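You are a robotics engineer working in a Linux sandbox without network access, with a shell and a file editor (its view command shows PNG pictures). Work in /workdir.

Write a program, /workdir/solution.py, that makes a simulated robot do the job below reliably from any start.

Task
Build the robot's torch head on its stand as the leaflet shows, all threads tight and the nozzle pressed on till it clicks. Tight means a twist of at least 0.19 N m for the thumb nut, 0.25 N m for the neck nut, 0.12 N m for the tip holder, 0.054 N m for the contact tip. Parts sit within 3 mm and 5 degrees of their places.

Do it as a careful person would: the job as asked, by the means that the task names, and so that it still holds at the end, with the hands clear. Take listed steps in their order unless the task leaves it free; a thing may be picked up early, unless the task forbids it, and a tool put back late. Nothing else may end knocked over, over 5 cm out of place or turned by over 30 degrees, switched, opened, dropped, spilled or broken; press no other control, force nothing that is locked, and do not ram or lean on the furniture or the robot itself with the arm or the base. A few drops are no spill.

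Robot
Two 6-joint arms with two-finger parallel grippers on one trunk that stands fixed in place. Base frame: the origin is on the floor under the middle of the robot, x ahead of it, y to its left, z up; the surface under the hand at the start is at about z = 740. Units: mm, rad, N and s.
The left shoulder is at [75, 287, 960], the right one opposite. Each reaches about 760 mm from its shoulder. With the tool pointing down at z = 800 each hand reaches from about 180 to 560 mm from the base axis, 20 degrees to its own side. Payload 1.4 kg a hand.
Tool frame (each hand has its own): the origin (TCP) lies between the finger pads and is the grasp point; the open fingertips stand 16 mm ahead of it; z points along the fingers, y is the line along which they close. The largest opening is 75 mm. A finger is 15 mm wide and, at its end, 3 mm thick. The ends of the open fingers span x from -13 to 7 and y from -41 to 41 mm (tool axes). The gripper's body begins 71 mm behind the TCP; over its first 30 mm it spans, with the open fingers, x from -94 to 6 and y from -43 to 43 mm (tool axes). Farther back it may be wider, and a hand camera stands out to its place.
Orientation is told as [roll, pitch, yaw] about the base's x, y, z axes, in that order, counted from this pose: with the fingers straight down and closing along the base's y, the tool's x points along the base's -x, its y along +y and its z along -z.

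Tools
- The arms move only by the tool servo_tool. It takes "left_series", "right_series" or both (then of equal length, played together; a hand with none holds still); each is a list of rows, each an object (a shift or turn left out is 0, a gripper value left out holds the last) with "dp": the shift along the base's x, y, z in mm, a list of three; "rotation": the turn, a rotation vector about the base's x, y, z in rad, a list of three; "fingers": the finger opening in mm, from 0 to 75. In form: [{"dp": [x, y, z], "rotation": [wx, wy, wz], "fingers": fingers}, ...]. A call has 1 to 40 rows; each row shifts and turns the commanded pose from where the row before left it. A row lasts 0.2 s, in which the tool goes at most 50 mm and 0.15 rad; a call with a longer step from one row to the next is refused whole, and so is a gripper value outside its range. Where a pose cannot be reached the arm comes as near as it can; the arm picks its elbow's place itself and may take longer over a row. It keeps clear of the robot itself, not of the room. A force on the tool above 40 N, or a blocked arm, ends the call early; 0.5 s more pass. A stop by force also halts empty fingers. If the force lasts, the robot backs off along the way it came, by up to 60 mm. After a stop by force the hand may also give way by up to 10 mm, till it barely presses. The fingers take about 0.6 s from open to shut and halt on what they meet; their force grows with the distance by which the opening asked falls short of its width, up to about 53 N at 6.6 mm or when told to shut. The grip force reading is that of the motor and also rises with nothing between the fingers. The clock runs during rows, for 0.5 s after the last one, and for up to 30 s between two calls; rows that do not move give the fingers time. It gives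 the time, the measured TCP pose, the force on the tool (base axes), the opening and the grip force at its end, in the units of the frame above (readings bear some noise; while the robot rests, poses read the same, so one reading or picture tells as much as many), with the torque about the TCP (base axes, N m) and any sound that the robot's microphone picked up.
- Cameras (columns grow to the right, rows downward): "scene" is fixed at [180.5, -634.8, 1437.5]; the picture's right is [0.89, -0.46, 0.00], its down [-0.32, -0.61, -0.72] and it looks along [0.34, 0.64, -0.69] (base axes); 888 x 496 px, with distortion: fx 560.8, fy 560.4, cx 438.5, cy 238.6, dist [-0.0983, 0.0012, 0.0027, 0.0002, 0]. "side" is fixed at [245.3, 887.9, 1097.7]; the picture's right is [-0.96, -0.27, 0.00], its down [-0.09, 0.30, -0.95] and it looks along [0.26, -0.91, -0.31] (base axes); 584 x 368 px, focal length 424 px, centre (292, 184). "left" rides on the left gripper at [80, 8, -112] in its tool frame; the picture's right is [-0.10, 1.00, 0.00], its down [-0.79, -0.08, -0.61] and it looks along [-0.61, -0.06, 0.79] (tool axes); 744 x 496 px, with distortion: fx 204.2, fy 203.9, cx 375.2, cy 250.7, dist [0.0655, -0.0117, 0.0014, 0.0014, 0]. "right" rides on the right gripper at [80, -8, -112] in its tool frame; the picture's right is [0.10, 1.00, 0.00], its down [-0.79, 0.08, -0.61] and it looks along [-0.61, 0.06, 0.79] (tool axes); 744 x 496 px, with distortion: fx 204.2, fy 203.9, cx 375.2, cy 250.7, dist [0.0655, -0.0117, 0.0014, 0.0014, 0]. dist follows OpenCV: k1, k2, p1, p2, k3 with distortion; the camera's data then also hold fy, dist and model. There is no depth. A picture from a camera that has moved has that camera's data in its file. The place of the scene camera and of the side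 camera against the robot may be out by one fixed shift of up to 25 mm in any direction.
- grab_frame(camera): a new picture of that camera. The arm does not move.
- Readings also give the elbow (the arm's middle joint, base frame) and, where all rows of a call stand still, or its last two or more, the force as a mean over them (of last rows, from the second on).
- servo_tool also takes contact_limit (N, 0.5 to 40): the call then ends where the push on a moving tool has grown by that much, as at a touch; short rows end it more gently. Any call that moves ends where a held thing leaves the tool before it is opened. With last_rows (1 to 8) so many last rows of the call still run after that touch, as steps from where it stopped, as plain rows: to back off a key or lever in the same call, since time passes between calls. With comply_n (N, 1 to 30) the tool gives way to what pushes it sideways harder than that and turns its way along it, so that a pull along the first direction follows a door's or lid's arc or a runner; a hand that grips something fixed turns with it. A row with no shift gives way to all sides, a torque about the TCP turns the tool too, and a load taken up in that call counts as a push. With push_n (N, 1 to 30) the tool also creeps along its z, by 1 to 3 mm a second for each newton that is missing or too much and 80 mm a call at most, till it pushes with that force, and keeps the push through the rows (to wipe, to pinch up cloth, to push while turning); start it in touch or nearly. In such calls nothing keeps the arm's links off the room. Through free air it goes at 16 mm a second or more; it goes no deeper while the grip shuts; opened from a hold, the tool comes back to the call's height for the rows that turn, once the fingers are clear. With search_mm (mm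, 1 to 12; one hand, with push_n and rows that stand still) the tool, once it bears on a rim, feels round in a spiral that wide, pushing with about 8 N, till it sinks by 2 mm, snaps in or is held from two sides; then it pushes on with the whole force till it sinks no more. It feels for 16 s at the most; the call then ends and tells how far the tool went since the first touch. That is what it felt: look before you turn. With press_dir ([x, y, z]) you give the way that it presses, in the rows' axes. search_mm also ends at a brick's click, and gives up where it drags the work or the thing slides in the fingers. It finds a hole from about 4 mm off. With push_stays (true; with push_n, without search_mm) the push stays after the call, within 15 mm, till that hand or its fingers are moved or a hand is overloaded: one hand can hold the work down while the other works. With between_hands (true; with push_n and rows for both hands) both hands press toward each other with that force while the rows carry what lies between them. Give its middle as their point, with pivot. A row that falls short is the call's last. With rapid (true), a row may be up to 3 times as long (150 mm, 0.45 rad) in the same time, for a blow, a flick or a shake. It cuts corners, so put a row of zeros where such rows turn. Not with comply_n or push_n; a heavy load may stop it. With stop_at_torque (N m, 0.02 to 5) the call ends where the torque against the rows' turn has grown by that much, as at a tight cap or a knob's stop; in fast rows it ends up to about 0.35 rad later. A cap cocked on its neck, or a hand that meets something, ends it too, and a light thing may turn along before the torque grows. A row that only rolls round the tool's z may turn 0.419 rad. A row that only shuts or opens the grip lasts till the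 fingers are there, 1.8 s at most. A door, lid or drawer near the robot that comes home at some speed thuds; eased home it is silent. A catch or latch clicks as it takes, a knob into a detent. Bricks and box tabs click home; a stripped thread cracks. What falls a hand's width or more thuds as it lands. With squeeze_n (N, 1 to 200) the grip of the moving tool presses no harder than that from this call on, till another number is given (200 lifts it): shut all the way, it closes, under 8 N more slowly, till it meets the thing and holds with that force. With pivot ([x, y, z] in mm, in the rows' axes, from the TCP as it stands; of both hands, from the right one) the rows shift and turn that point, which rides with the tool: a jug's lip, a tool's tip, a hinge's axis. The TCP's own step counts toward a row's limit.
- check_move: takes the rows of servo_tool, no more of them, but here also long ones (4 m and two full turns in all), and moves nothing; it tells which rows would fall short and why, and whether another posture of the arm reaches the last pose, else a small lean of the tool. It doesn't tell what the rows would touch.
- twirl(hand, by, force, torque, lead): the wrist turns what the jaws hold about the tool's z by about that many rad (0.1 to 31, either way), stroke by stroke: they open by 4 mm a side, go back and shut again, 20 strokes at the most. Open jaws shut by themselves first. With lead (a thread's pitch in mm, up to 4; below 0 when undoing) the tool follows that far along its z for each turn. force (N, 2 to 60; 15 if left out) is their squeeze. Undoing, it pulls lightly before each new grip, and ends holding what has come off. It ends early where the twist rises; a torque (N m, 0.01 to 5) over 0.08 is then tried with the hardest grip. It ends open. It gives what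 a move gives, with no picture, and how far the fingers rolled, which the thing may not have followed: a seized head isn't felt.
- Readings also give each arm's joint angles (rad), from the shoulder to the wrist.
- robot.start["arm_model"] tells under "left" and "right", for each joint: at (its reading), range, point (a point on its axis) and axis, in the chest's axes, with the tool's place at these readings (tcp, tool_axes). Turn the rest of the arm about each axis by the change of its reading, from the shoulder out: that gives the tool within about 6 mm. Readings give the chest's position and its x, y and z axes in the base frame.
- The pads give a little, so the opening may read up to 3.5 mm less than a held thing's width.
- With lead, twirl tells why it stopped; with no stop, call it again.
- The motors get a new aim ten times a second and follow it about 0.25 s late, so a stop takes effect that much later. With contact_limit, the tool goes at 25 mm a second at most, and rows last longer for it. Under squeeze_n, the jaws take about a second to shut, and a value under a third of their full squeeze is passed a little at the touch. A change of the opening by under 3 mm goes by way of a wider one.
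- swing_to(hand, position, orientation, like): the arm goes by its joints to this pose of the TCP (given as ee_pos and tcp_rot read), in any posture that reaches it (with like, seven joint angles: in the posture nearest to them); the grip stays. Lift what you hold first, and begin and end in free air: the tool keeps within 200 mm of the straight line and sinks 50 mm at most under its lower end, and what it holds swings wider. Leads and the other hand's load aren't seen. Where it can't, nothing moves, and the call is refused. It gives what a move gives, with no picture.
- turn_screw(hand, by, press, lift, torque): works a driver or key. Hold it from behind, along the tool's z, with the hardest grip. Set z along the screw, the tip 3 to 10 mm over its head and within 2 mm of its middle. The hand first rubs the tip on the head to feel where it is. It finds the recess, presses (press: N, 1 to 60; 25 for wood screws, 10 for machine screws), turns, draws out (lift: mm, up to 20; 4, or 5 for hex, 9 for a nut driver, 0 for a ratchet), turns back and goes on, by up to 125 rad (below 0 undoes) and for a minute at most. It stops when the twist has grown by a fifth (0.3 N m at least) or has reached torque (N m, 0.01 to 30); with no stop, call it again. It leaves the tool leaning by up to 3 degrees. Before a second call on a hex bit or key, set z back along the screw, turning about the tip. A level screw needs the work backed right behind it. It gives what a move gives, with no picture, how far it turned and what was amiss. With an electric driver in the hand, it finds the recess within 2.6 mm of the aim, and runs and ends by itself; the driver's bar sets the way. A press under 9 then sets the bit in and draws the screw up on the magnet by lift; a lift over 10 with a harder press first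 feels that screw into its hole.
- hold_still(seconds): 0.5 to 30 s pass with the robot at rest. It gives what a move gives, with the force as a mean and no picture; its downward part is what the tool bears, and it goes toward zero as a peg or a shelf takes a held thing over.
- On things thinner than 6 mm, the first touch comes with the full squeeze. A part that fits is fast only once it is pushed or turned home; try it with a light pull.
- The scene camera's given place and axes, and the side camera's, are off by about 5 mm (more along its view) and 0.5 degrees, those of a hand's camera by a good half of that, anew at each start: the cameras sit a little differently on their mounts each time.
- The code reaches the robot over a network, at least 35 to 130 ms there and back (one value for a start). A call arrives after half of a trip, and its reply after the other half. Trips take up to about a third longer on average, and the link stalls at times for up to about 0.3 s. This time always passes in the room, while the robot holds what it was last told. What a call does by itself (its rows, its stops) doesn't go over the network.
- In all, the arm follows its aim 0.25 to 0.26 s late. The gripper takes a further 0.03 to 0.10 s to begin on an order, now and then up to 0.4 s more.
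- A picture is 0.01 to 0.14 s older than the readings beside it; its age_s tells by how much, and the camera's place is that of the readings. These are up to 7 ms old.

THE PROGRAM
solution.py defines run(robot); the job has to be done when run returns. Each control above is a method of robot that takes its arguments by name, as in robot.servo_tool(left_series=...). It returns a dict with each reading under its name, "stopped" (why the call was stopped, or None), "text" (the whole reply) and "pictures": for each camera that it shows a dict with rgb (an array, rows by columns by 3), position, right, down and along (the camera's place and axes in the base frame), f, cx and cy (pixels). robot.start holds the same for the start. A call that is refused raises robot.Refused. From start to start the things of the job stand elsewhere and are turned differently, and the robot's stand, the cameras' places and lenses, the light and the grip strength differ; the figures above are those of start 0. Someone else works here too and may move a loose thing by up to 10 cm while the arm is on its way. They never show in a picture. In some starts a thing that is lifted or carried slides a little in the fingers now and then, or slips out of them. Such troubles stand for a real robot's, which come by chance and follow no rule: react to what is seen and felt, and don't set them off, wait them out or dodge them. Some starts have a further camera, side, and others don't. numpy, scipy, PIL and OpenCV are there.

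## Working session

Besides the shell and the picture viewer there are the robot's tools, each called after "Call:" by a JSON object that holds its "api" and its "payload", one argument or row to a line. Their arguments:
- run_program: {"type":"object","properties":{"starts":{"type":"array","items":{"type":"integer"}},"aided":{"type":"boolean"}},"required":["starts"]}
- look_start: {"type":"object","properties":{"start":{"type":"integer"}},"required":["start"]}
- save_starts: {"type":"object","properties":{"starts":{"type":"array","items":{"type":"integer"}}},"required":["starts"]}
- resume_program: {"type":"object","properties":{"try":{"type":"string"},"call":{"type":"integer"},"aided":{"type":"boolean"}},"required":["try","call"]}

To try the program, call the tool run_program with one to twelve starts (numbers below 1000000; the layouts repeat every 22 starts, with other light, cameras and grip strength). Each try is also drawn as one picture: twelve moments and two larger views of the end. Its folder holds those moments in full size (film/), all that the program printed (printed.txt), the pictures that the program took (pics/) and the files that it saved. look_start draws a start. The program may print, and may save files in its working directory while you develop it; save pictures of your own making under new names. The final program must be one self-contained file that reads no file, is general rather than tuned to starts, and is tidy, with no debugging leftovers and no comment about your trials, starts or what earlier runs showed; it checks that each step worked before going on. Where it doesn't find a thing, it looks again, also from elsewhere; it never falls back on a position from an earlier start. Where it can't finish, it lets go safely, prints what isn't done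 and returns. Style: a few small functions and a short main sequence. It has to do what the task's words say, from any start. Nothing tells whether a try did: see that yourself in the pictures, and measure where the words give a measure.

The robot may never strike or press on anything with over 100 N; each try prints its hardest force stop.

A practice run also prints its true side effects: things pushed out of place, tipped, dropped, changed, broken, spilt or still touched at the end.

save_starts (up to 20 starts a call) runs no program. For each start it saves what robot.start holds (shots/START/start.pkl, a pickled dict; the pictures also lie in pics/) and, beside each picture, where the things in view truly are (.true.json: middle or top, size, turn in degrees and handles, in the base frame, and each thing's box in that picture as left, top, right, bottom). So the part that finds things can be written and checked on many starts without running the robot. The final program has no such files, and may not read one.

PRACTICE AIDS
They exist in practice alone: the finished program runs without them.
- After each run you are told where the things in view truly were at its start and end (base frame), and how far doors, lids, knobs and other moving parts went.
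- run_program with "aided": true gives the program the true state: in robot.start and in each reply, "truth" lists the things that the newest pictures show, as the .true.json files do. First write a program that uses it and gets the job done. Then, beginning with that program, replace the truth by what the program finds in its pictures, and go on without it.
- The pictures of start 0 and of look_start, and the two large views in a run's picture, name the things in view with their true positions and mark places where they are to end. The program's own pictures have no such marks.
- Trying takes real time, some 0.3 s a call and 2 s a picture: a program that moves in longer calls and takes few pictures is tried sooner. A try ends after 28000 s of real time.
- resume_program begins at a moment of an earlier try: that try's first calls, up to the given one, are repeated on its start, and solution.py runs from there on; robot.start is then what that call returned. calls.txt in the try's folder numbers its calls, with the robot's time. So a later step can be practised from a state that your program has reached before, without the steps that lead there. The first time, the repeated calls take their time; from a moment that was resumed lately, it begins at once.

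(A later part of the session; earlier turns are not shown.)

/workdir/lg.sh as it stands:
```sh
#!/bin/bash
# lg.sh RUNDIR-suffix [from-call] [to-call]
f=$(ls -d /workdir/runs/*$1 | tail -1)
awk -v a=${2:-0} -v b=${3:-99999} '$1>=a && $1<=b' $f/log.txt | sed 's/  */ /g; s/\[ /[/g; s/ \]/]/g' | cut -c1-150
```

```bash
cd /workdir; cat src/h_cell.py src/j_main.py src/dev.py lab.py exp.py exp_drag.py
```

```text
# ---------------------------------------------------------------- the work cell

class Cell:
    """Both arms, the bench and the places of all things on it."""

    def __init__(self, robot):
        self.arms = [Arm(robot, side) for side in ("left", "right")]
        self.leaflet, self.stand, self.rack, *self.parts = self.all = kit()
        self.bench, self.dice, self.daring = None, np.random.default_rng(0), 0.0

    def other(self, arm):
        return self.arms[self.arms[0] is arm]

    def things(self, *but):
        return [part.thing for part in self.all if part.pose is not None and part not in but]

    def near(self, point, radius, *but):
        return [thing for thing in self.things(*but) if distance_to(*thing, point[None])[0] < radius]

    def seat(self, part):
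        """Where the part belongs: on the studs, or on the torch body."""
        base = self.stand if self.parts.index(part) < 4 else self.parts[1]
        x, y, _ = attach(base.pose, standing(part.stud, 0, 0))[0]
        return standing(x, y, TABLE + part.seat, heading(base.pose))

    def on_torch(self, part):
        return part.pose is not None and norm((part.pose[0] - self.seat(part)[0])[:2]) < 6

    def whim(self):
        """An extra cost that makes each new attempt at a step go another way."""
        return self.dice.uniform(0, self.daring)

    def see(self, arm, moved=True):
        """A picture from the hand, placed on the bench's grain; the arm learns from it where it is."""
        if moved:
            arm.offset = np.zeros(6)
        view = arm.look()
        if moved and self.bench:
            view.agreement = self.bench.place(view)
            arm.trust(view)
        view.hands = [(hand_shape(a.opening), a.pose) for a in self.arms]
        return view

    def gaps(self, arm, opening):
        """A function of the arm's angles: where the tool is, the least gap to anything, and that to the bench."""
        home, other, things = standing(0, 0, 0), self.other(arm), self.things() + [PLATFORM]
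        own = np.vstack([hand_balls(home, opening), *(shape_balls(*thing) for thing in arm.load(home))])
        bulk = coarse_balls(home, opening)
        theirs = np.vstack([coarse_balls(other.pose, other.opening), link_balls(other, other.q)])

        def at(q):
            pose, links = arm.pose_at(q), link_balls(arm, q)
            balls = np.vstack([placed(own, pose), links])
            between_arms = apart(np.vstack([placed(bulk, pose), links]), theirs) - 26
            return pose[0], min(room(balls, things), between_arms), headroom(balls)

        return at

    def route(self, arm, goal, opening, effort=120):
        """Poses along a clear way to the goal, or None. It grows from both ends, first upward, then toward random poses."""
        gaps, roots, dice = self.gaps(arm, opening), [arm.q, arm.reach(goal, 0)], np.random.default_rng(0)
        if roots[1] is None:
            return None
        ends = [gaps(q) for q in roots]

        def clear(q):
            if q is None:
                return False
            at, spare, height = gaps(q)
            return (spare > min(14, *(end[1] - 1.5 + 0.15 * norm(at - end[0]) for end in ends))
                    and height > min(85, *(end[2] - 3 + 1.5 * norm((at - end[0])[:2]) for end in ends)))

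        trees = []
        for root, end in zip(roots, (arm.pose, goal)):
            heights = range(12, 130 if end[0][2] < TABLE + 170 or gaps(root)[1] < 25 else 0, 12)
            rising = [root, *itertools.takewhile(clear, (arm.reach(lifted(end, z), 0.5) for z in heights))]
            trees.append([rising[:count] for count in range(len(rising), 0, -3)])
        for attempt in range(effort):
            via = trees[attempt][0][-1] if attempt < 2 else arm.reach(pose_between(arm, arm.pose, goal, dice))
            if via is None:
                continue
            met = []
            for tree in trees:
                way = tree[0] if attempt < 6 else min(tree, key=lambda way: pace(way[-1], via) + 0.2 * len(way))
                steps = np.linspace(way[-1], via, pace(way[-1], via) + 1)
                tree.append(way + list(itertools.takewhile(clear, steps)))
                met.append(len(tree[-1]) == len(way) + len(steps))
            if all(met):
                return [arm.pose_at(q) for q in trees[0][-1][1:] + trees[1][-1][::-1]]

    def travel(self, arm, goal, fingers=None):
        """Takes the hand to the goal by a way that is clear, and then sets the fingers."""
        path = self.route(arm, goal, max(arm.opening, fingers or 0))
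        if path is None:
            raise Trouble(f"no clear way for the {arm.side} hand to {goal[0].round()}")
        self.run(arm, path)
        if fingers is not None:
            arm.grip(fingers)

    def run(self, arm, path):
        stopped = arm.follow(path)
        if stopped or norm(arm.pose[0] - path[-1][0]) > 25:
            raise Trouble(f"the {arm.side} arm did not get through: {stopped}")

    def park(self, arm):
        goal = np.array([230.0, 530 * arm.sign, 990]), tool_axes(0.9 * arm.sign, 0.1)
        if norm(arm.pose[0] - goal[0]) > 30:
            self.travel(arm, goal)

    def watch(self, worker, tools, point):
        """Sets the free hand's camera where it sees the point from the side of the worker's, clear of these tool poses."""
        arm = self.other(worker)
        mount = arm.camera_pose(standing(0, 0, 0), arm.errors)
        busy = np.vstack([np.vstack([coarse_balls(tool, worker.opening + 10), link_balls(worker, worker.reach(tool))])
                          for tool in tools])
        hiding = [(hand_shape(worker.opening), tools[0]), *self.near(point, 150)]
        options = []
        for bearing, distance, height in itertools.product(np.arange(-2.2, 2.3, 0.15), (130, 160, 190, 230, 280), (20, 50, 90)):
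            eye = point - [distance * np.cos(bearing), distance * np.sin(bearing), -height]
            across = abs(np.sin(bearing - tool_yaw(tools[0])))
            if across < 0.55 or (eye[1] - point[1]) * arm.sign < -40:
                continue
            ray = point + np.linspace(25, 120, 20)[:, None] * (eye - point) / norm(eye - point)
            free = np.clip(min(distance_to(*thing, ray).min() for thing in hiding) / 8, 0, 1)
            for pitch, aside in itertools.product((0.15, 0.4, 0.65, 0.85), (-0.9, -0.6, 0, 0.6, 0.9)):
                axes = tool_axes(bearing + aside, pitch)
                x, y, depth = (point - eye) @ axes @ mount[1]
                if free and abs(x) < 1.2 * depth and -0.85 * depth < y < (-0.25 if abs(x) < 0.75 * depth else 0.2) * depth:
                    options.append((free * across / depth * (1 - height / 400), (eye - axes @ mount[0], axes)))
        arm.grip(10)
        gaps = self.gaps(arm, 10)
        for _, pose in sorted(options, key=lambda option: -option[0] * (1 + 0.2 * self.whim())):
            if (apart(coarse_balls(pose, 10), busy) > 40 and (q := arm.reach(pose)) is not None
                    and apart(link_balls(arm, q), busy) > 40 and min(gaps(q)[1:] - np.array([20, 30])) > 0
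                    and (path := self.route(arm, pose, 10, 30))):
                self.run(arm, path)
                return arm

    def register(self, view, point, things, others=(), radius=45):
        """Shifts a view across its line of sight till these things, round the point, stand where they are known to be."""
        sight = (point - view.pose[0]) / norm(point - view.pose[0])
        across = np.cross(sight, UP) / norm(np.cross(sight, UP))
        spread = 0.7 * np.vstack([np.c_[across, np.cross(sight, across)], np.zeros((3, 2))])
        step, score = fit(things, [view], spread, others=others, within=(point, radius))
        view.pose = shifted(view.pose, -step[:3])
        view.arm.trust(view)
        view.registered = step[:3], score

    def gauge(self, arm, point, watcher, first=False):
        """Measures how the held part lies in the fingers and against what stands at the point."""
        views = [self.see(arm)] + ([self.see(watcher, first)] if watcher else [])
        things, slack = self.near(point, 45), 2 if first else 0.7
        for view in views[:1 + first]:
            self.register(view, point, things, arm.load(arm.pose), 30 + max(15, arm.holds.radius))
        tool = arm.pose
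        (shape, pose), (x, y, z) = arm.load(tool)[0], tool[1].T
        turns = [0.012 * y, 0.004 * np.cross(y, UP), 0.004 * UP][:3 if arm.holds.period else 2]
        spread = np.array([[*x, 0, 0, 0], [*z, 0, 0, 0], [*(0.3 * y), 0, 0, 0],
                           *([*np.cross(axis, pose[0] - tool[0] - 10 * z), *axis] for axis in turns)]).T
        guess, score = pose, 0
        for size in (slack, [2.5, 2.5, 1, 8, 2, 2], [6, 6, 1, 18, 6, 10]):
            if np.max(size) < 10 or score < 0.5:
                found = fitted(shape, guess, views, spread * np.resize(size, len(spread.T)), others=things)
                pose, score = found if found[1] > score + 0.025 else (pose, score)
        before, arm.held = arm.held, attach(inverse(tool), pose)
        note("gauge", views, [(shape, pose), *things], (point, 45), score, gap(before, arm.held))
        if score < 0.42:
            raise Trouble(f"the {arm.holds.name} is not in the fingers as it was")


# ---------------------------------------------------------------- looking over the bench

# Poses of the left hand (x, y, z, yaw, pitch) from which its camera covers its half of the bench.
OUTLOOKS = [(300, 480, 990, 0.5, -0.1), (470, 540, 950, 1.0, 0.25), (600, 480, 930, -0.2, 0.7), (510, 330, 930, 0.7, 0.1),
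            (430, 380, 920, -0.8, 0.7), (340, 250, 990, -0.2, -0.05), (330, 90, 930, -1.3, 0.15), (470, 110, 940, 0.3, 0.15),
            (570, 60, 930, -0.7, 0.65), (540, 230, 930, -1.0, 0.25)]


def look_round(cell, aside):
    """Pictures of the whole bench, from the usual outlooks shifted a little."""
    views = []
    for arm in cell.arms:
        cell.park(cell.other(arm))
        for x, y, z, yaw, pitch in OUTLOOKS:
            pose = np.array([x - abs(aside), arm.sign * y + aside, z]), tool_axes(arm.sign * yaw, pitch)
            if (q := arm.reach(pose, 0)) is not None and cell.gaps(arm, FULL_OPEN)(q)[1] > 20:
                if path := cell.route(arm, pose, FULL_OPEN, 20):
                    cell.run(arm, path)
                    views.append(cell.see(arm))
    return views


def guesses_for(cell, part, volume):
    """Where the part may be: in its slot in the rack, on the bench, or on the torch."""
    if part.slot and cell.rack.pose is not None:
        yield from (attach(cell.rack.pose, standing(way * part.slot[0], 0, part.slot[1])) for way in (1, -1))
    free = np.min([distance_to(*thing, SITES + 4 * UP) for thing in cell.things() + [PLATFORM]], axis=0) > 8
    yield from likely_poses(part, volume, free)[:8]


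def survey(cell):
    """Finds every thing that is not yet on the torch or in a hand."""
    views = look_round(cell, cell.dice.uniform(-8, 8) * cell.daring)
    if cell.bench is None:
        views = calibrate(cell.arms, views)
        cell.bench = Bench(views)
    volume = colour_volume(views)
    cell.leaflet.pose = leaflet_pose(volume)
    wanted = [part for part in cell.all[:0:-1] if not part.done and part not in (arm.holds for arm in cell.arms)]
    for part in wanted:
        part.pose = None
    for part in sorted(wanted, key=lambda part: -part.radius):
        part.pose = confirm(part, guesses_for(cell, part, volume), views, cell.things())
    cell.stand.done = cell.stand.pose is not None
    part = next(part for part in cell.parts if not part.done)
    if part.pose is None and part in wanted and cell.stand.done:
        heights = np.arange(0, part.entry - part.seat + 3, 4)
        part.pose = confirm(part, [lifted(cell.seat(part), z) for z in heights], views, cell.things(), lift=2)
    note("survey", views, [])


# ---------------------------------------------------------------- the job

def check(cell, arm, part):
    """Looks whether the part sits in its place."""
    seat = cell.seat(part)
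    spot(cell, arm, part, 0.5, 1.2, least=0.47)
    miss = gap(seat, part.pose)
    say("rests", part.name, miss)
    if norm(miss[:2]) > 3.5 or abs(miss[2]) > 2.5:
        raise Trouble(f"the {part.name} is {norm(miss[:3]):.0f} mm from its place")
    if not part.period:
        part.pose = standing(*seat[0][:2], part.pose[0][2])
    part.done = True


def fit_part(cell, part):
    """Takes the part from wherever it is now to its place, and makes it fast."""
    arm = next((arm for arm in cell.arms if arm.holds), None)
    if not cell.stand.done or arm is None and part.pose is None:
        raise Trouble(f"the {part.name if cell.stand.done else 'stand'} is not to be seen")
    if arm or not cell.on_torch(part) or part.pose[0][2] > TABLE + part.seat + part.free + 3:
        arm = put(cell, arm or fetch(cell, part))
    if part.lead:
        arm = screw(cell, part)
    elif part.free or arm is None:
        arm = press(cell, part)
    check(cell, arm, part)


def back_off(cell):
    """Opens empty fingers and raises both hands from whatever they were at."""
    for arm in cell.arms:
        arm.relax()
        if not arm.holds:
            arm.grip(arm.opening + 10)
        if arm.pose[0][2] < TABLE + 240:
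            part = arm.holds
            rise_by(arm, max(cell.seat(part)[0][2] + hover_for(cell, part) - arm.foot[2], 20) if part else 40)


def recover(cell, attempt):
    """Gets ready for another attempt: a held part is tried once more as it is, then set down and found anew."""
    back_off(cell)
    for arm in cell.arms:
        if arm.holds and not arm.holds.slot and attempt % 2:
            cell.park(cell.other(arm))
            set_down(cell, arm, free_places(cell, arm.holds))
    if not any(arm.holds for arm in cell.arms):
        survey(cell)


def install(cell, part):
    """Tries the part, each time a little otherwise, till it is in place; tells whether it is."""
    for attempt in range(6):
        cell.daring = 1.5 * bool(attempt)
        try:
            if attempt or cell.bench is None:
                recover(cell, attempt - 1)
            fit_part(cell, part)
            return True
        except Trouble as trouble:
            print(f"{part.name}: {trouble}")
            say("TROUBLE", trouble)
    return False


def clear_hands(cell):
    """Sets down what is held and takes both hands away."""
    for arm in sorted(cell.arms, key=lambda arm: arm.holds is not None):
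        try:
            if arm.holds:
                back_off(cell)
                set_down(cell, arm, free_places(cell, arm.holds))
            cell.park(arm)
        except Trouble as trouble:
            print(trouble)


def run(robot):
    cell = Cell(robot)
    for part in cell.parts:
        if not install(cell, part):
            break
    clear_hands(cell)
    missing = [part.name for part in cell.parts if not part.done]
    print("Not done: " + ", ".join(missing) if missing else "The torch head is built.")


# ---- development harness (not part of the final program)
import pickle, time, sys, os, traceback, copyreg
cv2.setNumThreads(1)
np.set_printoptions(precision=2, suppress=True, linewidth=200)
class Recorder:
    def __init__(s, robot, calls=0):
        s._r = robot; s.start = robot.start; s.Refused = robot.Refused; s.n = calls; s.log = [('start', {}, robot.start)]
    def __getattr__(s, name):
        if name.startswith('_'): raise AttributeError(name)
        def call(**k):
            r = getattr(s._r, name)(**k); s.n += 1
            if r.get('stopped') or extra(r): say('!!',(r.get('stopped') or '')[:90],extra(r) or '')
            return r
        return call
    def __reduce__(s): return (type(None), ())
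    def save(s): pickle.dump(s.log, open('log.pkl', 'wb'))
import __main__
class _U(pickle.Unpickler):
    def find_class(s, m, n): return _G[n] if m in ('__main__', '<run_path>', 'sol') and n in _G else super().find_class(m, n)
_G = globals()
def load(f): return _U(open(f, 'rb')).load()
def dump(o, f, mode='wb'):
    import types
    for m in ('<run_path>',):
        mod = sys.modules.setdefault(m, types.ModuleType(m)); mod.__dict__.update({k: v for k, v in _G.items() if isinstance(v, type)})
    with open(f, mode) as h: pickle.dump(o, h)
def loads(f):
    h = open(f, 'rb'); out = []
    while h.peek(1): out.append(_U(h).load())
    return out
class Fake:
    def __init__(s, log): s.start = log[0][2]
    def grab_frame(s, camera): return s.cur
import json, resource, copy
NSHOT=[0]; T0=time.time(); LOG=[]
def say(*a):
    t=' '.join(str(round(float(x),2) if isinstance(x,(float,np.floating)) else x) for x in a)
    LOG.append(f'{RB.n:5d} {time.time()-T0:5.0f} {t}')
    with open('log.txt','a') as f: f.write(LOG[-1]+'\n')
def note(tag,views,things,within=None,score=0,step=np.zeros(6)):
    step=np.array(step,float)
    say(f'#{NSHOT[0]}',tag,score,step[:3].round(2),np.degrees(step[3:]).round(1),[(round(float(getattr(v,'agreement',0)),2),)+((v.registered[0].round(1).tolist(),round(float(v.registered[1]),2)) if hasattr(v,'registered') else ()) for v in views[:2]])
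    for v in views:
        u=copy.copy(v); u.jpg=cv2.imencode('.jpg',v.raw,[cv2.IMWRITE_JPEG_QUALITY,96,cv2.IMWRITE_JPEG_SAMPLING_FACTOR,cv2.IMWRITE_JPEG_SAMPLING_FACTOR_444])[1]
        u.raw=u.bench=None; u.side=v.arm.side; u.arm=None; dump((tag,u,things,within),'shots.pkl','ab'); NSHOT[0]+=1
def begin(robot,f):
    global L,R,RB,C
    st=load(f); C=st['cell']; RB=Recorder(robot,st['calls'])
    for old,new in zip(C.all,kit()): new.pose=old.pose; new.done=old.done; old.__dict__.update(new.__dict__)
    for a in C.arms:
        a.robot=RB; was=a.read_pose; a.note(robot.start); d=gap(was,a.read_pose)
        if norm(d[:3])>3: print('replay differs',a.side,d); a.command=moved(a.command,d)
    L,R=C.arms; return C
def keep(tag):
    dump(dict(cell=C,calls=RB.n),f'st_{tag}.pkl'); r=resource.getrusage(0); say('state',tag,'calls',RB.n,'cpu',int(r.ru_utime+r.ru_stime),'MB',r.ru_maxrss//1024)
def extra(reply):
    return [l[:110] for l in reply['text'].split('\n') if not l.startswith(('left_','right_','chest','clock','taken','stops so far','left joints','right joints','stopped in'))]
def state(arm,goal,tag=''):
    p=attach(arm.pose,arm.held); e=gap(goal,p); c=gap(arm.read_pose,arm.command)
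    say(tag,'e',e[:3].round(1),np.degrees(e[3:]).round(1),'cmd',c[:3].round(1),'F',arm.read('wrist_force'),arm.opening)
_install, _run, _Cell = install, run, Cell.__init__
STATE=None
def install(cell,part):
    if part.done: return True
    say('PART',part.name); ok=_install(cell,part); keep(cell.parts.index(part)+1); return ok
def run(robot):
    global RB,C
    if STATE: begin(robot,STATE)
    else: RB=Recorder(robot); C=Cell(RB)
    try:
        for part in C.parts:
            if not install(C,part): break
        clear_hands(C)
    except Exception: print(traceback.format_exc()[-700:]); say(traceback.format_exc()); keep('x')
    print('NOT DONE',[p.name for p in C.parts if not p.done],LOG[-1][:60])
def run(robot):
    global RB,C
    RB=Recorder(robot); C=Cell(RB)
    try:
        survey(C); keep(0)
        far=lambda p: min(norm(p.pose[0][:2]-a.chain.base[:2]) for a in C.arms)
        part=max(C.parts[2:4],key=far)
        if far(part)<705: part=C.parts[0]
        say('PART',part.name,part.pose[0],heading(part.pose))
        for k in range(2):
            try: arm=fetch(C,part); set_down(C,arm,free_places(C,part)); break
            except Trouble as e: say('TROUBLE',e); recover(C,0)
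    except Exception: print(traceback.format_exc()[-700:]); say(traceback.format_exc())
```

```bash
cd /workdir; cat src/i_handle.py
```

```text
# ---------------------------------------------------------------- choosing a grasp

PITCHES = (0.55, 0.45, 0.65, 0.35, 0.75, 0.25, 0.85, 0.15, 0.92)


def grasp_pose(part, yaw, pitch):
    return grip_pose(part.pose[0] + UP * part.low, yaw, pitch)


def effort(cell, arm, tool, part, opening, rise):
    """How awkward it is to work on the part with the tool at this pose and so far above it."""
    joints = []
    for pose in (lifted(tool, rise), tool):
        joints.append(arm.reach(pose))
        if joints[-1] is None:
            return np.inf
    balls = np.vstack([hand_balls(lifted(tool, 3), min(opening, FULL_OPEN)), link_balls(arm, joints[1])])
    spare = min(room(balls, cell.things(part) + [PLATFORM]), headroom(placed(PALM, tool)))
    if spare < 2:
        return np.inf
    return 10 / spare + (0.35 / min(q[2] for q in joints)) ** 2 + 0.4 * joints[1][5] ** 2 + cell.whim()


def hidden(cell, arm, tool, part):
    """The share of the part that other things hide from the hand's camera."""
    eye = arm.camera_pose(tool, arm.errors)[0]
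    ring = part.width / 2 * np.array([[1, 0, 0], [0, 1, 0], [-1, 0, 0], [0, -1, 0]])
    points = part.pose[0] + np.vstack([ring + UP * part.low, ring + UP * part.height])
    rays = points[:, None] + np.linspace(0.05, 0.95, 25)[:, None] * (eye - points)[:, None]
    return np.mean(np.any([np.zeros(8), *(distance_to(*thing, rays).min(1) < 0 for thing in cell.near(eye, 150, part))], axis=0))


def placing(cell, arm, part, held, goal, rise):
    """The effort and the pose of the easiest way to set the part at the goal, turned as its shape allows."""
    tool = attach(goal, inverse(held))
    tools = [turned(tool, angle, goal[0]) for angle in np.arange(0, 6.2, part.period or 0.3)]
    return min(((effort(cell, arm, tool, part, part.width + 10, rise), tool) for tool in tools
                if abs(wrapped(tool_yaw(tool) - arm.bearing(goal[0]))) < (1.9 if part.period else 1.1)),
               key=lambda option: option[0], default=(np.inf, None))


def hover_for(cell, part):
    """How far over its seat the part is clear of what is built."""
    seat = cell.seat(part)[0]
    tops = [other.pose[0][2] + other.height for other in cell.parts if other.done and norm((other.pose[0] - seat)[:2]) < 5]
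    return max([*tops, TABLE + part.entry]) + 16 - seat[2]


def lift_for(cell, part):
    """How far over its grasp the hand is clear of the part, and the part of what it stands in."""
    top = cell.seat(part)[0][2] + hover_for(cell, part) if cell.on_torch(part) else TABLE + 54 * bool(part.slot)
    return max(top - part.pose[0][2], part.height - part.low + 12)


def plan(cell, part, goal, rise):
    """The easiest grasp that brings the part to the goal, as the arm and the part's pose in its tool; or None."""
    least, best, lift = np.inf, None, lift_for(cell, part)
    for arm, pitch in itertools.product(cell.arms, PITCHES):
        yaws = (heading(part.pose) + np.array([0, np.pi]) if part is cell.parts[0]
                else arm.bearing(part.pose[0]) + np.arange(-1.5, 1.6, 0.25))
        takes = [(effort(cell, arm, grasp_pose(part, yaw, pitch), part, part.width + 20, lift)
                  + 6 * (pitch - 0.55) ** 2, yaw) for yaw in yaws]
        takes = sorted((cost + 4 * hidden(cell, arm, grasp_pose(part, yaw, pitch), part), yaw)
                       for cost, yaw in takes if cost < least)
        for cost, yaw in takes[:None if part.period else 1]:
            if cost < least:
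                held = attach(inverse(grasp_pose(part, yaw, pitch)), part.pose)
                cost += placing(cell, arm, part, held, goal, rise)[0]
                if cost < least:
                    least, best = cost, (arm, held)
    say("plan", part.name, best and best[0].side, least, best and tool_yaw(attach(part.pose, inverse(best[1]))), best and np.arccos(-best[1][1][2, 2]))
    return best


# ---------------------------------------------------------------- taking and setting down

def spot(cell, arm, part, slack, lift=0.0, least=0.35):
    """Looks at a standing part and corrects its pose."""
    view = cell.see(arm)
    spread = leeway(slack, slack, lift, 0, 0, slack * 0.008 * bool(part.period))
    pose, score = fitted(*part.thing, [view], spread, others=cell.near(part.pose[0], 150, part))
    note("spot", [view], [(part.shape, pose)], None, score, gap(part.pose, pose))
    if score < least:
        raise Trouble(f"the {part.name} is not where it was")
    part.pose = pose


def take(cell, part, arm, held):
    """Grips the part so that it has this pose in the tool, and lifts it."""
    rise = lift_for(cell, part)
    cell.park(cell.other(arm))
    cell.travel(arm, lifted(attach(part.pose, inverse(held)), rise), fingers=part.width + 22)
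    spot(cell, arm, part, 4, least=0.45)
    arm.settle(lifted(attach(part.pose, inverse(held)), 7), within=2, tries=2)
    spot(cell, arm, part, 1)
    arm.held = held
    sink(arm, part.pose[0][:2], part.pose[0][2], part.pose[0][2] - 2)
    say("at grasp", arm.foot - part.pose[0])
    arm.grip(0)
    say("opening", arm.opening, arm.read("grasp_force"))
    if abs(arm.opening - part.width + 1) > 3:
        raise Trouble(f"the fingers missed the {part.name}")
    spot(cell, arm, part, 1, least=0)
    arm.holds, arm.held, part.pose = part, attach(inverse(arm.pose), part.pose), None
    arm.go(lifted(arm.pose, rise), mm=6)


def let_go(arm):
    part, arm.holds = arm.holds, None
    foot = attach(arm.pose, arm.held)
    part.pose = standing(*foot[0], heading(foot))
    arm.grip(part.width + 10)


def rise_by(arm, height):
    """Goes straight up, as far as the arm reaches."""
    poses = line(arm.pose, lifted(arm.pose, height), 5, 1)
    arm.follow(itertools.takewhile(lambda pose: arm.reach(pose, 0) is not None, poses))


def leave(arm, part):
    """Raises the open fingers over the part."""
    rise_by(arm, max(part.pose[0][2] + part.height + 12 - fingertip(arm.pose)[2], 5))


def sink(arm, axis, floor, rim, press=7.0):
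    """Lowers the foot along an upright line till it is at the floor, is borne by something or slides off the line.

    It goes slowly near the height of the rim, most of all while it is not yet over the line.
    """
    lag, aside = 0.0, np.zeros(2)
    for _ in range(40):
        miss, height = axis - arm.foot[:2], arm.foot[2]
        if height < floor + 0.7 or lag > press or height < rim + 1 and norm(miss) > 3.2:
            return
        drop = 1 if 1 < height - rim < 5 and norm(miss) > 0.9 else 2 if abs(height - rim) < 6 or lag > 3.5 else 4
        drop = min(drop, height - floor + 0.3)
        shift = np.clip(aside + 0.8 * miss * (norm(miss) > (0.7 if height < rim - 3 else 0.2)), -5, 5) - aside
        aside += shift
        if arm.nudge(shift, drop):
            return
        lag = max(0.0, lag + drop - height + arm.foot[2])
        state(arm, standing(*axis, rim, heading(attach(arm.pose, arm.held))), f"sink {lag:.1f}")


def lower(cell, arm, watcher, goal, point):
    """Lowers the held part to the goal. Where it meets a rim, it rises and aims anew, each time a little elsewhere.

    It aims slightly short, since a part that bears on a rim slides away from the arm's base.
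    """
    rim = point[2]
    for attempt in range(10):
        aside = 0.3 * np.sqrt(max(attempt - 1, 0)) * turn(UP * 2.4 * attempt)[:, 0]
        axis = (goal[0] + aside - 0.35 * arm.outward(point))[:2]
        if attempt:
            rise_by(arm, rim + 18 - arm.foot[2])
            cell.gauge(arm, point, watcher)
        arm.go(attach((np.r_[axis, rim + 11], goal[1]), inverse(arm.held)), mm=6)
        for height in (5.5, 3):
            sink(arm, axis, rim + height, rim)
            cell.gauge(arm, point, watcher)
            state(arm, (np.r_[axis, rim], goal[1]), "gauged")
        sink(arm, axis, goal[0][2] - 3, rim, 7 + 0.6 * attempt)
        arm.relax()
        cell.gauge(arm, point, watcher)
        state(arm, goal, "blocked")
        rim = min(arm.foot[2], point[2]) if norm(arm.foot[:2] - goal[0][:2]) < 3 else point[2]
        if rim < goal[0][2] + min(3, 0.55 * (point[2] - goal[0][2])):
            return
    raise Trouble(f"the {arm.holds.name} does not go on")


def put(cell, arm):
    """Sets the held part on the torch, as far as it goes without turning or pressing."""
    part = arm.holds
    seat, rise = cell.seat(part), hover_for(cell, part)
    cost, tool = placing(cell, arm, part, arm.held, seat, rise)
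    if cost == np.inf:
        raise Trouble(f"no way to bring the {part.name} to its place")
    seat, entry = attach(tool, arm.held), part.entry - part.seat
    point = seat[0] + UP * entry
    cell.park(cell.other(arm))
    cell.travel(arm, lifted(tool, rise))
    watcher = cell.watch(arm, [lifted(tool, entry + 3), lifted(tool, rise), tool], point)
    say("watcher", watcher and watcher.pose[0], "worker", tool_yaw(tool))
    cell.gauge(arm, point, watcher, first=True)
    state(arm, seat, "gauged")
    lower(cell, arm, watcher, lifted(seat, part.free), point)
    cell.park(cell.other(arm))
    if part.lead:
        start_thread(cell, arm)
    else:
        let_go(arm)
    part.pose = np.r_[seat[0][:2], part.pose[0][2]], part.pose[1]
    leave(arm, part)
    return arm


def free_places(cell, part):
    """Poses on the bench where the part would have room, those before the stand first."""
    sites = np.array([(x, y, TABLE + 4) for x in range(320, 620, 30) for y in range(-300, 420, 30)], float)
    sites = sites[np.min([distance_to(*thing, sites) for thing in cell.things(part)], axis=0) > part.radius + 30]
    handy = cell.stand.pose[0] * [1, 0.5, 1] - [110, 0, 0]
    return [standing(x, y, TABLE, yaw) for x, y, _ in sorted(sites, key=lambda site: norm(site - handy))[:40:3]
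            for yaw in np.arange(0, part.period or 0.01, 0.8)]


def set_down(cell, arm, goals):
    """Stands the held part on the bench, at the first of the goals that the hand can reach."""
    part = arm.holds
    for goal in goals:
        cost, tool = placing(cell, arm, part, arm.held, goal, 25)
        if cost < np.inf and (path := cell.route(arm, lifted(tool, 25), arm.opening, 30)):
            cell.run(arm, path)
            cell.see(arm)
            arm.go(lifted(tool, 8), mm=6)
            sink(arm, goal[0][:2], TABLE - 2, TABLE)
            arm.relax()
            let_go(arm)
            part.pose = standing(*part.pose[0][:2], TABLE, heading(part.pose))
            return leave(arm, part)
    raise Trouble(f"no place to set the {part.name} down")


def drag(cell, part):
    """Lays the shut fingertips on the part, on one end if it is the plate, and draws it toward the arm."""
    options = []
    for arm, end, (pitch, roll) in itertools.product(cell.arms, (-45, 45) if part is cell.parts[0] else (0,),
                                                     [(0.45, 0), (0.6, 0), (0.75, 0), (1.2, 1.5), (1.2, -1.5)]):
        point = attach(part.pose, standing(end, 0, part.height))[0]
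        axes = tool_axes(arm.bearing(point), pitch) @ turn(UP * roll)
        tool = point + 7 * arm.outward(point) - fingertip((np.zeros(3), axes)), axes
        way = -65 * arm.outward(point)
        cost = sum(effort(cell, arm, shifted(tool, share * way), part, 0, 20) for share in (0, 0.5, 1))
        cost += 40 / max(room(shape_balls(part.shape, shifted(part.pose, 0.6 * way)), cell.things(part)), 1) + 5 * pitch
        options.append((cost + norm(point - arm.chain.base) / 15, arm, attach(inverse(part.pose), tool), way))
    cost, arm, tool, way = min(options, key=lambda option: option[0])
    say("drag", arm.side, [round(option[0], 1) for option in options if option[0] < np.inf])
    if cost == np.inf:
        raise Trouble(f"the {part.name} is out of reach")
    cell.park(cell.other(arm))
    cell.travel(arm, lifted(attach(part.pose, tool), 20), fingers=0)
    spot(cell, arm, part, 4, least=0.45)
    tool = attach(part.pose, tool)
    arm.settle(lifted(tool, 5), within=2)
    arm.go(lifted(tool, -6), mm=3)
    say("pressing", gap(tool, arm.pose)[:3], arm.read("wrist_force"))
    arm.follow(line(lifted(tool, -6), shifted(tool, way - 6 * UP), 4, 1))
    say("dragged", gap(tool, arm.pose)[:3], arm.read("wrist_force"))
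    rise_by(arm, 30)


def bring_nearer(cell, part):
    """Moves a part that no grasp brings to the torch to a place from which one does."""
    for goal in free_places(cell, part):
        if grasp := plan(cell, part, goal, 25):
            here, part.pose = part.pose, goal
            onward = plan(cell, part, cell.seat(part), hover_for(cell, part))
            part.pose = here
            if onward:
                take(cell, part, *grasp)
                return set_down(cell, grasp[0], [goal, *free_places(cell, part)])
    drag(cell, part)
    survey(cell)


def fetch(cell, part):
    """Picks the part up with a grasp that suits its place on the torch; tells the arm."""
    for _ in range(4):
        if part.pose is None:
            raise Trouble(f"the {part.name} is not to be seen")
        if grasp := plan(cell, part, cell.seat(part), hover_for(cell, part)):
            take(cell, part, *grasp)
            return grasp[0]
        bring_nearer(cell, part)
    raise Trouble(f"no grasp for the {part.name}")


# ---------------------------------------------------------------- turning and pressing home

def sweep(cell, arm, part, tool):
    """The widest run of turns about the part that the tool can make, as its clockwise and its other end."""
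    angles, things, free = np.arange(-2.2, 2.25, 0.1), cell.near(part.pose[0], 250, part), []
    for angle in angles:
        pose = turned(tool, angle, part.pose[0])
        q = arm.reach(pose)
        free.append(q is not None and room(np.vstack([hand_balls(lifted(pose, 2), part.width + 9), link_balls(arm, q)]), things, 3) > 2)
    runs, count = ndimage.label(free)
    return max((angles[runs == i + 1][[0, -1]] for i in range(count)), key=np.ptp, default=np.zeros(2))


def start_thread(cell, arm):
    """Gives the held part its first turn, lets it go and turns back."""
    tool, part = arm.pose, arm.holds
    part.pose = attach(tool, arm.held)
    axis, angle = part.pose[0], min(0, sweep(cell, arm, part, tool)[0])
    arm.follow(arc(lifted(tool, -2), axis, angle), wait=1, stop_at_torque=0.3)
    angle = wrapped(tool_yaw(arm.pose) - tool_yaw(tool))
    let_go(arm)
    arm.follow(arc(turned(tool, angle, axis), axis, -angle))


def close_in(cell, arm, part, yaw, pitch):
    """Brings the open fingers to both sides of a part on the torch."""
    cell.park(cell.other(arm))
    cell.travel(arm, lifted(grasp_pose(part, yaw, pitch), part.height - part.low + 10), fingers=part.width + 16)
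    spot(cell, arm, part, 0, 2.5)
    arm.settle(grasp_pose(part, yaw, pitch))
    arm.grip(part.width + 10)


def measure(cell, arm, part, lift):
    """How far over its seat the part stands, measured against what is round it."""
    view, things, seat = cell.see(arm), cell.near(part.pose[0], 45, part), cell.seat(part)[0]
    cell.register(view, part.pose[0], things, [part.thing])
    pose, score = fitted(*part.thing, [view], leeway(0, 0, lift), others=things)
    note("measure", [view], [(part.shape, pose), *things], (pose[0], 45), score, [*(pose[0] - seat), 0, 0, 0])
    if score < 0.47:
        raise Trouble(f"the {part.name} is not on the torch")
    part.pose = pose
    return pose[0][2] - seat[2]


def stroke(arm, part, pitch, yaw, angle):
    """Turns the part clockwise from this yaw; tells whether it was too tight for that."""
    axis, tool = part.pose[0], grasp_pose(part, yaw, pitch)
    arm.settle(tool, within=1.5, tries=2)
    arm.grip(0, squeeze=part.squeeze)
    stopped = arm.follow(arc(lifted(tool, -0.5), axis, -angle, angle * part.lead / 2 / np.pi), wait=0,
                         stop_at_torque=1.4 * part.tight)
    say("stroke", angle, arm.opening, arm.read("grasp_force"), arm.read("ft_torque")[2], arm.read("wrist_force"), yaw - tool_yaw(arm.pose))
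    arm.grip(part.width + 11)
    return bool(stopped) and "torque" in stopped


def swivel(arm, part, pitch, yaw):
    """Turns the open hand about the part to this yaw."""
    now = tool_yaw(arm.pose)
    arm.follow(arc(grasp_pose(part, now, pitch), part.pose[0], yaw - now), wait=2)


def screw(cell, part):
    """Turns the part down, stroke by stroke, till three in a row end at more than the twist that it needs."""
    seat, options = cell.seat(part)[0], []
    for arm, pitch in itertools.product(cell.arms, (0.35, 0.5, 0.65, 0.8)):
        last, first = arm.bearing(seat) + sweep(cell, arm, part, grasp_pose(part, arm.bearing(seat), pitch))
        if arm.reach(lifted(grasp_pose(part, (first + last) / 2, pitch), part.height - part.low + 10)) is not None:
            options.append((first - last - 0.5 * abs(pitch - 0.55) - 0.2 * cell.whim(), arm, pitch, (first + last) / 2, first - last))
    if not options:
        raise Trouble(f"no way to turn the {part.name}")
    _, arm, pitch, middle, widest = max(options, key=lambda option: option[0])
    say("screw", arm.side, pitch, middle, widest)
    close_in(cell, arm, part, middle, pitch)
    heights, stalls, angle = [measure(cell, arm, part, 2.5)], 0, widest
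    while stalls < 3 and len(heights) < 70 and (len(heights) < 9 or heights[-9] - heights[-1] > 0.4):
        swivel(arm, part, pitch, middle + angle / 2)
        stalls = stalls + 1 if stroke(arm, part, pitch, middle + angle / 2, angle) else 0
        swivel(arm, part, pitch, middle)
        heights.append(measure(cell, arm, part, 0.6))
        slowed = heights[-1] < 1.5 and heights[-2] - heights[-1] < 0.06 * part.lead * angle
        angle = min(widest, 1.0) if stalls or slowed else widest
    leave(arm, part)
    if heights[-1] > 1.8:
        raise Trouble(f"the {part.name} does not turn down")
    return arm


def press(cell, part):
    """Grips the part, with the fingers as steep as they reach, and presses it down till it clicks."""
    seat, rise = cell.seat(part)[0], part.height - part.low + 10
    options = [(effort(cell, arm, grasp_pose(part, arm.bearing(seat), pitch), part, part.width + 16, rise) + 8 * pitch, arm, pitch)
               for arm, pitch in itertools.product(cell.arms, PITCHES)]
    _, arm, pitch = min(options, key=lambda option: option[0])
    close_in(cell, arm, part, arm.bearing(seat), pitch)
    if measure(cell, arm, part, 2.5) > 1.5:
        arm.settle(grasp_pose(part, arm.bearing(seat), pitch))
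        arm.grip(0)
        clicks, before = arm.clicks, arm.pose[0]
        for _ in range(14):
            if arm.nudge((0, 0), 2.5) or arm.clicks > clicks or arm.read("wrist_force")[2] > 32:
                break
            say("press", pitch, arm.pose[0] - before, arm.read("wrist_force"))
        arm.relax()
        arm.grip(part.width + 10)
    leave(arm, part)
    return arm
```

```bash
cd /workdir; ./lg.sh start75 | grep -v -e confirm -e "plan thumb" ; cat runs/045_start75/printed.txt | tail; cat show.py; ls runs/045_start75; sed -n 90,104p runs/045_start75/calls.txt | cut -c1-250
```

```text
 42 137 #0 survey 0 [0. 0. 0.] [0. 0. 0.] [(0.0,), (0.0,)]
 42 137 state 0 calls 42 cpu 36 MB 241
 42 137 PART thumb nut [747.87 559.89 740.] 0.0
 42 138 drag left [np.float64(63.3), np.float64(63.5)]
 47 166 #20 spot 0.39 [2.68 7.07 0.] [0. 0. 0.] [(0.71,)]
 47 166 TROUBLE the thumb nut is not where it was
 93 272 #21 survey 0 [0. 0. 0.] [0. 0. 0.] [(0.9,), (0.93,)]
 93 274 drag left []
 93 274 TROUBLE the thumb nut is out of reach
 98 283 !! stopped in row 9 (right hand): the force on the tool passed its limit at 40 N (the reading 
 140 371 #41 survey 0 [0. 0. 0.] [0. 0. 0.] [(0.91,), (0.94,)]
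exec(open('off.py').read())
S=loads(glob.glob(f'runs/*{sys.argv[1]}/shots.pkl')[-1]); ims=[]
sel=[i for a in sys.argv[2:] for i in (range(int(a.split('-')[0]),int(a.split('-')[1])+1) if '-' in a else [int(a)])] or range(len(S))
n=len(sel); size=470 if n<=12 else 380 if n<=20 else 270
for i in list(sel)[:49]:
    tag,v,things,within=S[i]; unpack(v)
    im=overlay(v,things,size,pad=10,draw=not os.environ.get('RAW'),within=within) if things and not os.environ.get('FULL') else cv2.resize(255*(v.rgb[::-1,::-1]/255).clip(0,1)**0.6,(size*4//3,size*8//9))
    im=np.ascontiguousarray(im.clip(0,255)).astype(np.uint8); cv2.putText(im,f'{i} {v.side[0]} {tag}',(5,18),0,0.55,(255,255,0),2); ims.append(im)
tile(ims)
calls.txt
film
film.png
log.txt
pics
printed.txt
shots.pkl
solution.py
st_0.pkl
90 283.8 s servo_tool
91 283.8 s grab_frame
92 287.6 s servo_tool
93 287.7 s grab_frame
94 302.1 s servo_tool
95 303.1 s servo_tool
96 304.2 s servo_tool
97 305.1 s servo_tool
98 309.1 s servo_tool
99 317.8 s servo_tool
100 321.8 s servo_tool
101 322.0 s grab_frame
102 326.6 s servo_tool
103 326.7 s grab_frame
104 332.2 s servo_tool
```

```bash
cd /workdir; FULL=1 python3 show.py start75 20
```

```text
(no output)
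```

View /workdir/v/a.png

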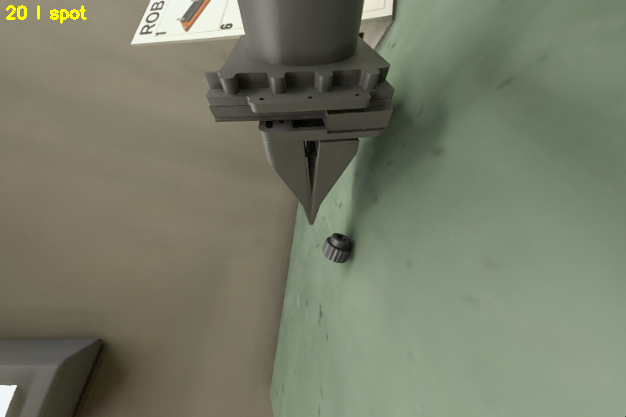

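View /workdir/runs/045_start75/film.png

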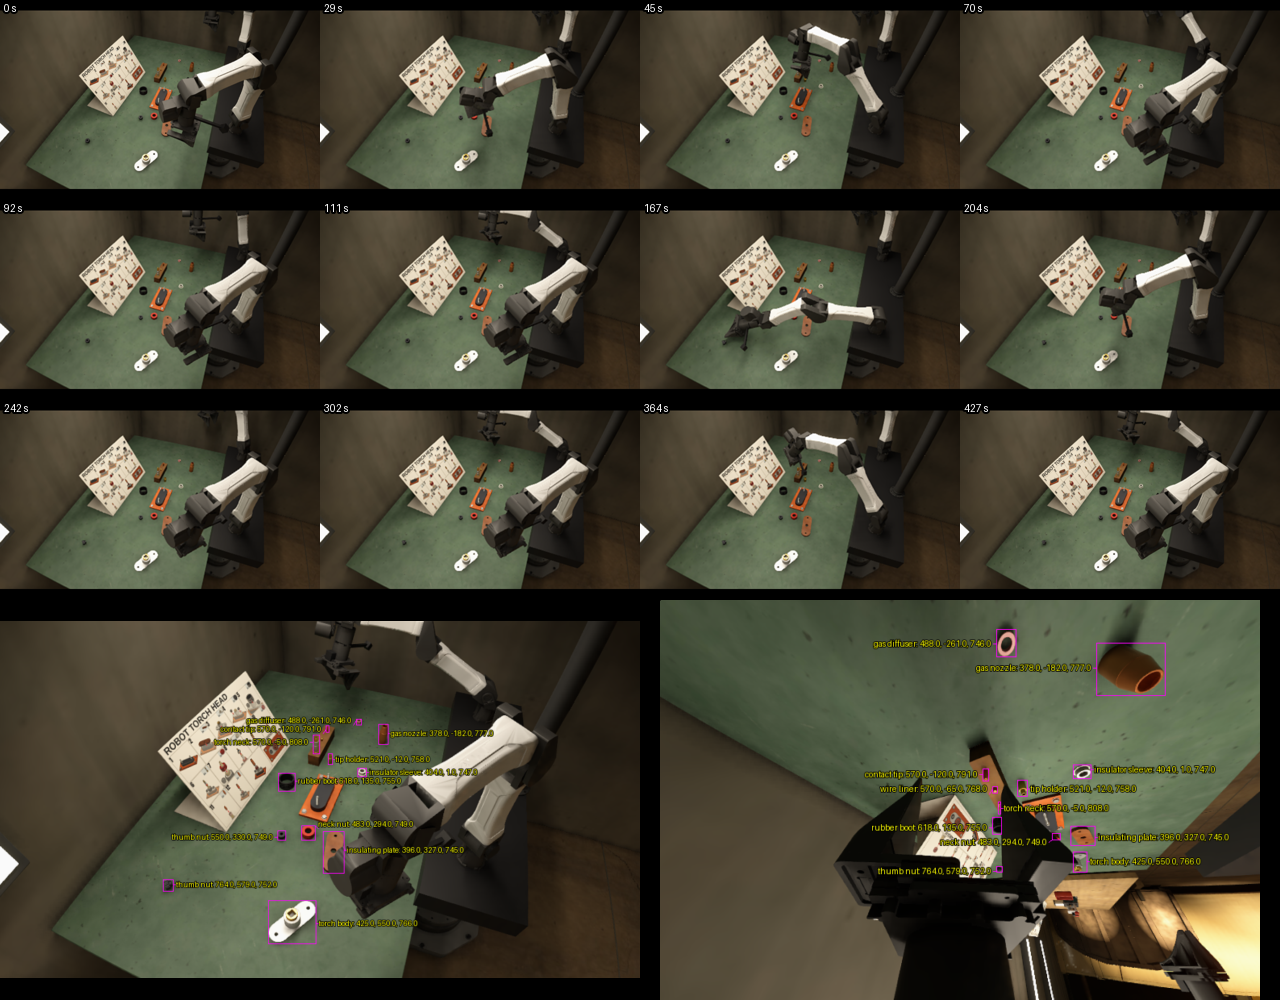

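```bash
cd /workdir; cat off.py dry.py; ls runs/045_start75/film; grep -h '!!' runs/04[3-5]*/log.txt | grep -v -e "torque" -e "heard" | cut -c1-200 | head -20
```

```text
import glob
for f in sorted(glob.glob('/workdir/src/[a-y]_*.py'))+['/workdir/src/dev.py']: exec(compile(open(f).read(),f,'exec'))
class Fake:
    def __init__(s,log): s.start=log[0][2]
    def grab_frame(s,camera): return s.cur
def views_of(run,arms=None):
    log=pickle.load(open(f'/workdir/runs/{run}/log.pkl','rb')); fk=Fake(log)
    if arms is None: arms=[Arm(fk,s) for s in('left','right')]
    for a in arms: a.robot=fk
    V=[]
    for n,k,r in log[1:]:
        if n=='grab_frame':
            if k['camera'] in('left','right'): fk.cur=r; V.append(arms[k['camera']=='right'].look())
        elif 'left_ee_pos' in r:
            for a in arms: a.note(r)
    return arms,V
def tile(ims,f='/workdir/v/a.png',w=1900):
    ims=[np.clip(i if i.ndim==3 else np.dstack([i]*3),0,255).astype(np.uint8) for i in ims]
    rows=[[]]
    for i in ims:
        if rows[-1] and sum(j.shape[1] for j in rows[-1])+i.shape[1]>w: rows.append([])
        rows[-1].append(i)
    R=[np.hstack([np.pad(i,((0,max(j.shape[0] for j in r)-i.shape[0]),(0,0),(0,0))) for i in r]) for r in rows]
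    cv2.imwrite(f,np.vstack([np.pad(r,((0,0),(0,max(j.shape[1] for j in R)-r.shape[1]),(0,0))) for r in R])[...,::-1])
def grid(v,o,e1,e2,r1,r2,S=8,gam=0.6,step=5):
    u,w=np.meshgrid(np.arange(r1[0],r1[1],1/S),np.arange(r2[1],r2[0],-1/S))
    m=v.project(np.array(o,float)+u[...,None]*np.array(e1)+w[...,None]*np.array(e2)).astype(np.float32)
    im=cv2.remap((255*(v.rgb/255).clip(0,1)**gam).astype(np.uint8),m[...,0],m[...,1],cv2.INTER_LANCZOS4)
    for a in range(int(np.ceil(r1[0]/step))*step,int(r1[1]),step):
        for b in range(int(np.ceil(r2[0]/step))*step,int(r2[1]),step):
            big=a%(2*step)==0 and b%(2*step)==0
            cv2.circle(im,(int((a-r1[0])*S),int((r2[1]-b)*S)),1,(0,255,255) if big else (255,0,255),-1)
            if a==int(np.ceil(r1[0]/step))*step and b%(2*step)==0: cv2.putText(im,str(b),(0,int((r2[1]-b)*S)),0,0.4,(255,255,255),1)
            if b==int(np.ceil(r2[0]/step))*step and a%(2*step)==0: cv2.putText(im,str(a),(int((a-r1[0])*S)-8,im.shape[0]-3),0,0.35,(255,255,255),1)
    return im
def side(v,xy,r1,r2,**k):
    d=np.r_[xy,0]-v.pose[0]; e=np.array([d[1],-d[0],0])/np.hypot(d[0],d[1]); return grid(v,np.r_[xy,0],e,UP,r1,r2,**k)
def top(v,o,r,**k): return grid(v,o,[0,-1.,0],[1.,0,0],(-r[0],r[0]),(-r[1],r[1]),**k)
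import json
def truth(s):
    T={}
    for c in('scene','left','right','side'):
        f=f'/workdir/shots/{s%22}/pics/000_{c}.true.json'
        if os.path.exists(f):
            for t in json.load(open(f))['things']: T[(t['name'],tuple(t['centre']))]=t
    return list(T.values())
def overlay(v,things,size=420,pad=6,gam=0.6,others=(),draw=True,within=None):
    px=v.project(visible_edges(things,v,others,within)[0])
    if len(px)==0: return np.zeros((size,size,3))
    c=(px.max(0)+px.min(0))/2; r=(px.max(0)-px.min(0)).max()/2+pad; S=size/(2*r)
    M=np.array([[S,0,-S*(c[0]-r)],[0,S,-S*(c[1]-r)]])
    im=cv2.warpAffine((255*(v.rgb/255).clip(0,1)**gam).astype(np.uint8),M,(size,size),flags=cv2.INTER_CUBIC)
    if draw:
        for p in px@M[:,:2].T+M[:,2]: cv2.circle(im,(int(p[0]*16),int(p[1]*16)),14,(0,255,255),-1,cv2.LINE_AA,4)
    return im[::-1,::-1]
def good_views(V,p,n=3):
    o=[]
    for v in V:
        u=v.project(p[None]+[0,0,15.])[0]
        if 30<u[0]<714 and 20<u[1]<(205 if 190<u[0]<555 else 470): o.append((norm(v.pose[0]-p),v))
    return [v for d,v in sorted(o,key=lambda t:t[0])[:n]]
View.hands=[]; View.slopes=None

SHAPES={p.name:p.shape for p in kit()}
def unpack(v):
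    v.raw=cv2.imdecode(v.jpg,1); v.gain=np.ones(3,np.float32); balance(v); return v
"""kinematic dry run of the planner: dry.py layouts..."""
exec(open('off.py').read())
INFO=[]
def say(*a):
    if os.environ.get('V'): print('   ',*[round(float(x),2) if isinstance(x,(float,np.floating)) else x for x in a])
    if a[0]=='watcher' and a[1] is None: INFO.append('nowatch')
    if a[0]=='plan' and a[3]>8: INFO.append(f'{a[1][-6:]}:{a[3]:.0f}')
    if a[0]=='screw' and a[4]<1.5: INFO.append(f'sweep{a[4]:.1f}')
def note(*a,**k): pass
def state(*a): pass
def extra(r): return []
ROWS=[0]
def send(s,aims,wait=0,fingers=None,**k):
    if len(aims): s.q=aims[-1]
    ROWS[0]+=len(aims)+wait
    if fingers is not None: s.reply=dict(s.reply); s.reply[s.side+'_opening']=fingers if fingers else s.W
Arm.W=0; Arm.send=send; STICKING*=0; Arm.settle=lambda s,g,**k:s.go(g); Arm.nudge=lambda *a:'x'
def spot(cell,arm,part,*a,**k): arm.W=part.width-1
Cell.gauge=lambda *a,**k:0.6; Cell.see=lambda *a:None
def lower(cell,arm,watcher,goal,*a,**k): arm.go(attach(goal,inverse(arm.held)))
def measure(cell,arm,part,l): part.pose=cell.seat(part); arm.W=part.width-1; return 0
def stroke(*a): return True
def sink(arm,axis,floor,*a): arm.go(lifted(arm.pose,floor+(2 if floor<740 else 0)-arm.foot[2]))
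def survey(C): raise Trouble("dragged")
LEAF={0:(714,-71,0),1:(643,102,.16),2:(710,10,.07),3:(688,6,.17),4:(678,-11,.07),5:(703,27,.05),6:(704,-35,0),7:(696,106,-.1),8:(709,2,.03),9:(690,157,-.07),10:(671,22,.02),11:(716,31,.28),14:(680,0,-.05),16:(715,-130,-.03),19:(680,40,-.07)}
def cell_for(s):
    C=load('/workdir/runs/043_start46/st_0.pkl')['cell']; C.leaflet,C.stand,C.rack,*C.parts=C.all=kit(); C.dice=np.random.default_rng(0); C.daring=0
    for a in C.arms: a.clicks=0
    for t in truth(s):
        if t['name'] in SHAPES and t['name']!='leaflet':
            part=[p for p in C.parts if p.name==t['name'] and p.pose is None][0]
            part.pose=standing(*t['centre'][:2],t['foot_top_z'][0],np.radians(t['yaw']))
    n=C.parts[5].pose[0]
    for k,d in((C.stand,[-80,155]),(C.rack,[0,-60])): k.pose=standing(*(n[:2]+d),740,-np.pi/2)
    if C.parts[7].pose is None: C.parts[7].pose=standing(*C.rack.pose[0][:2],744)
    x,y,a=LEAF.get(s,(690,n[1]+120,0)); C.leaflet.pose=standing(x,y,740,a); C.stand.done=True
    return C
if __name__=='__main__':
  for s in map(int,sys.argv[1:]):
    C=cell_for(s); t=time.time(); ROWS[0]=0; INFO.clear()
    for part in C.parts:
        try: fit_part(C,part)
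        except Trouble as e:
            INFO.append(f'{part.name}: {e}'); part.pose=C.seat(part); part.done=True
            for a in C.arms: a.holds=a.held=None; a.q=a.reach((np.array([230.0,530*a.sign,990]),tool_axes(0.9*a.sign,0.1)))
    print(s,round(time.time()-t),ROWS[0],*[k for k,_ in itertools.groupby(INFO)],sep=' | ',flush=True)
00_0s.png
01_29s.png
02_45s.png
03_70s.png
04_92s.png
05_111s.png
06_167s.png
07_204s.png
08_242s.png
09_302s.png
10_364s.png
11_427s.png
  534  1057 !! stopped in row 11 (left hand): the force on the tool passed its limit at 42 N (the reading 
  943  1971 !! stopped in row 21 (left hand): the held thing left the tool; the commanded pose is now the 
  960  1995 !!  ["left hand out of reach, approached as far as the arm can: row 1 (row 1: the arm can't take that pose from this"]
  916  2087 !! stopped in row 1 (right hand): the force on the tool passed its limit at 40 N (the reading 
  975  2193 !! stopped in row 1 (right hand): the force on the tool passed its limit at 40 N (the reading 
 1027  2303 !! stopped in row 4 (right hand): the force on the tool passed its limit at 40 N (the reading 
 1032  2308 !! stopped in row 3 (right hand): the force on the tool passed its limit at 47 N (the reading 
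 1033  2309 !! stopped in row 3 (right hand): the force on the tool passed its limit at 51 N (the reading 
  207   413 !!  ["left hand out of reach, approached as far as the arm can: row 1 (row 1: the arm can't take that pose from this"]
  353   743 !!  ["left hand out of reach, approached as far as the arm can: row 1 (row 1: the arm can't take that pose from this"]
  643  1305 !! stopped in row 11 (left hand): the force on the tool passed its limit at 40 N (the reading 
  644  1307 !! stopped in row 5 (left hand): the force on the tool passed its limit at 40 N (the readings 
  645  1310 !! stopped in row 12 (left hand): the force on the tool passed its limit at 40 N (the reading 
   98   283 !! stopped in row 9 (right hand): the force on the tool passed its limit at 40 N (the reading 
```

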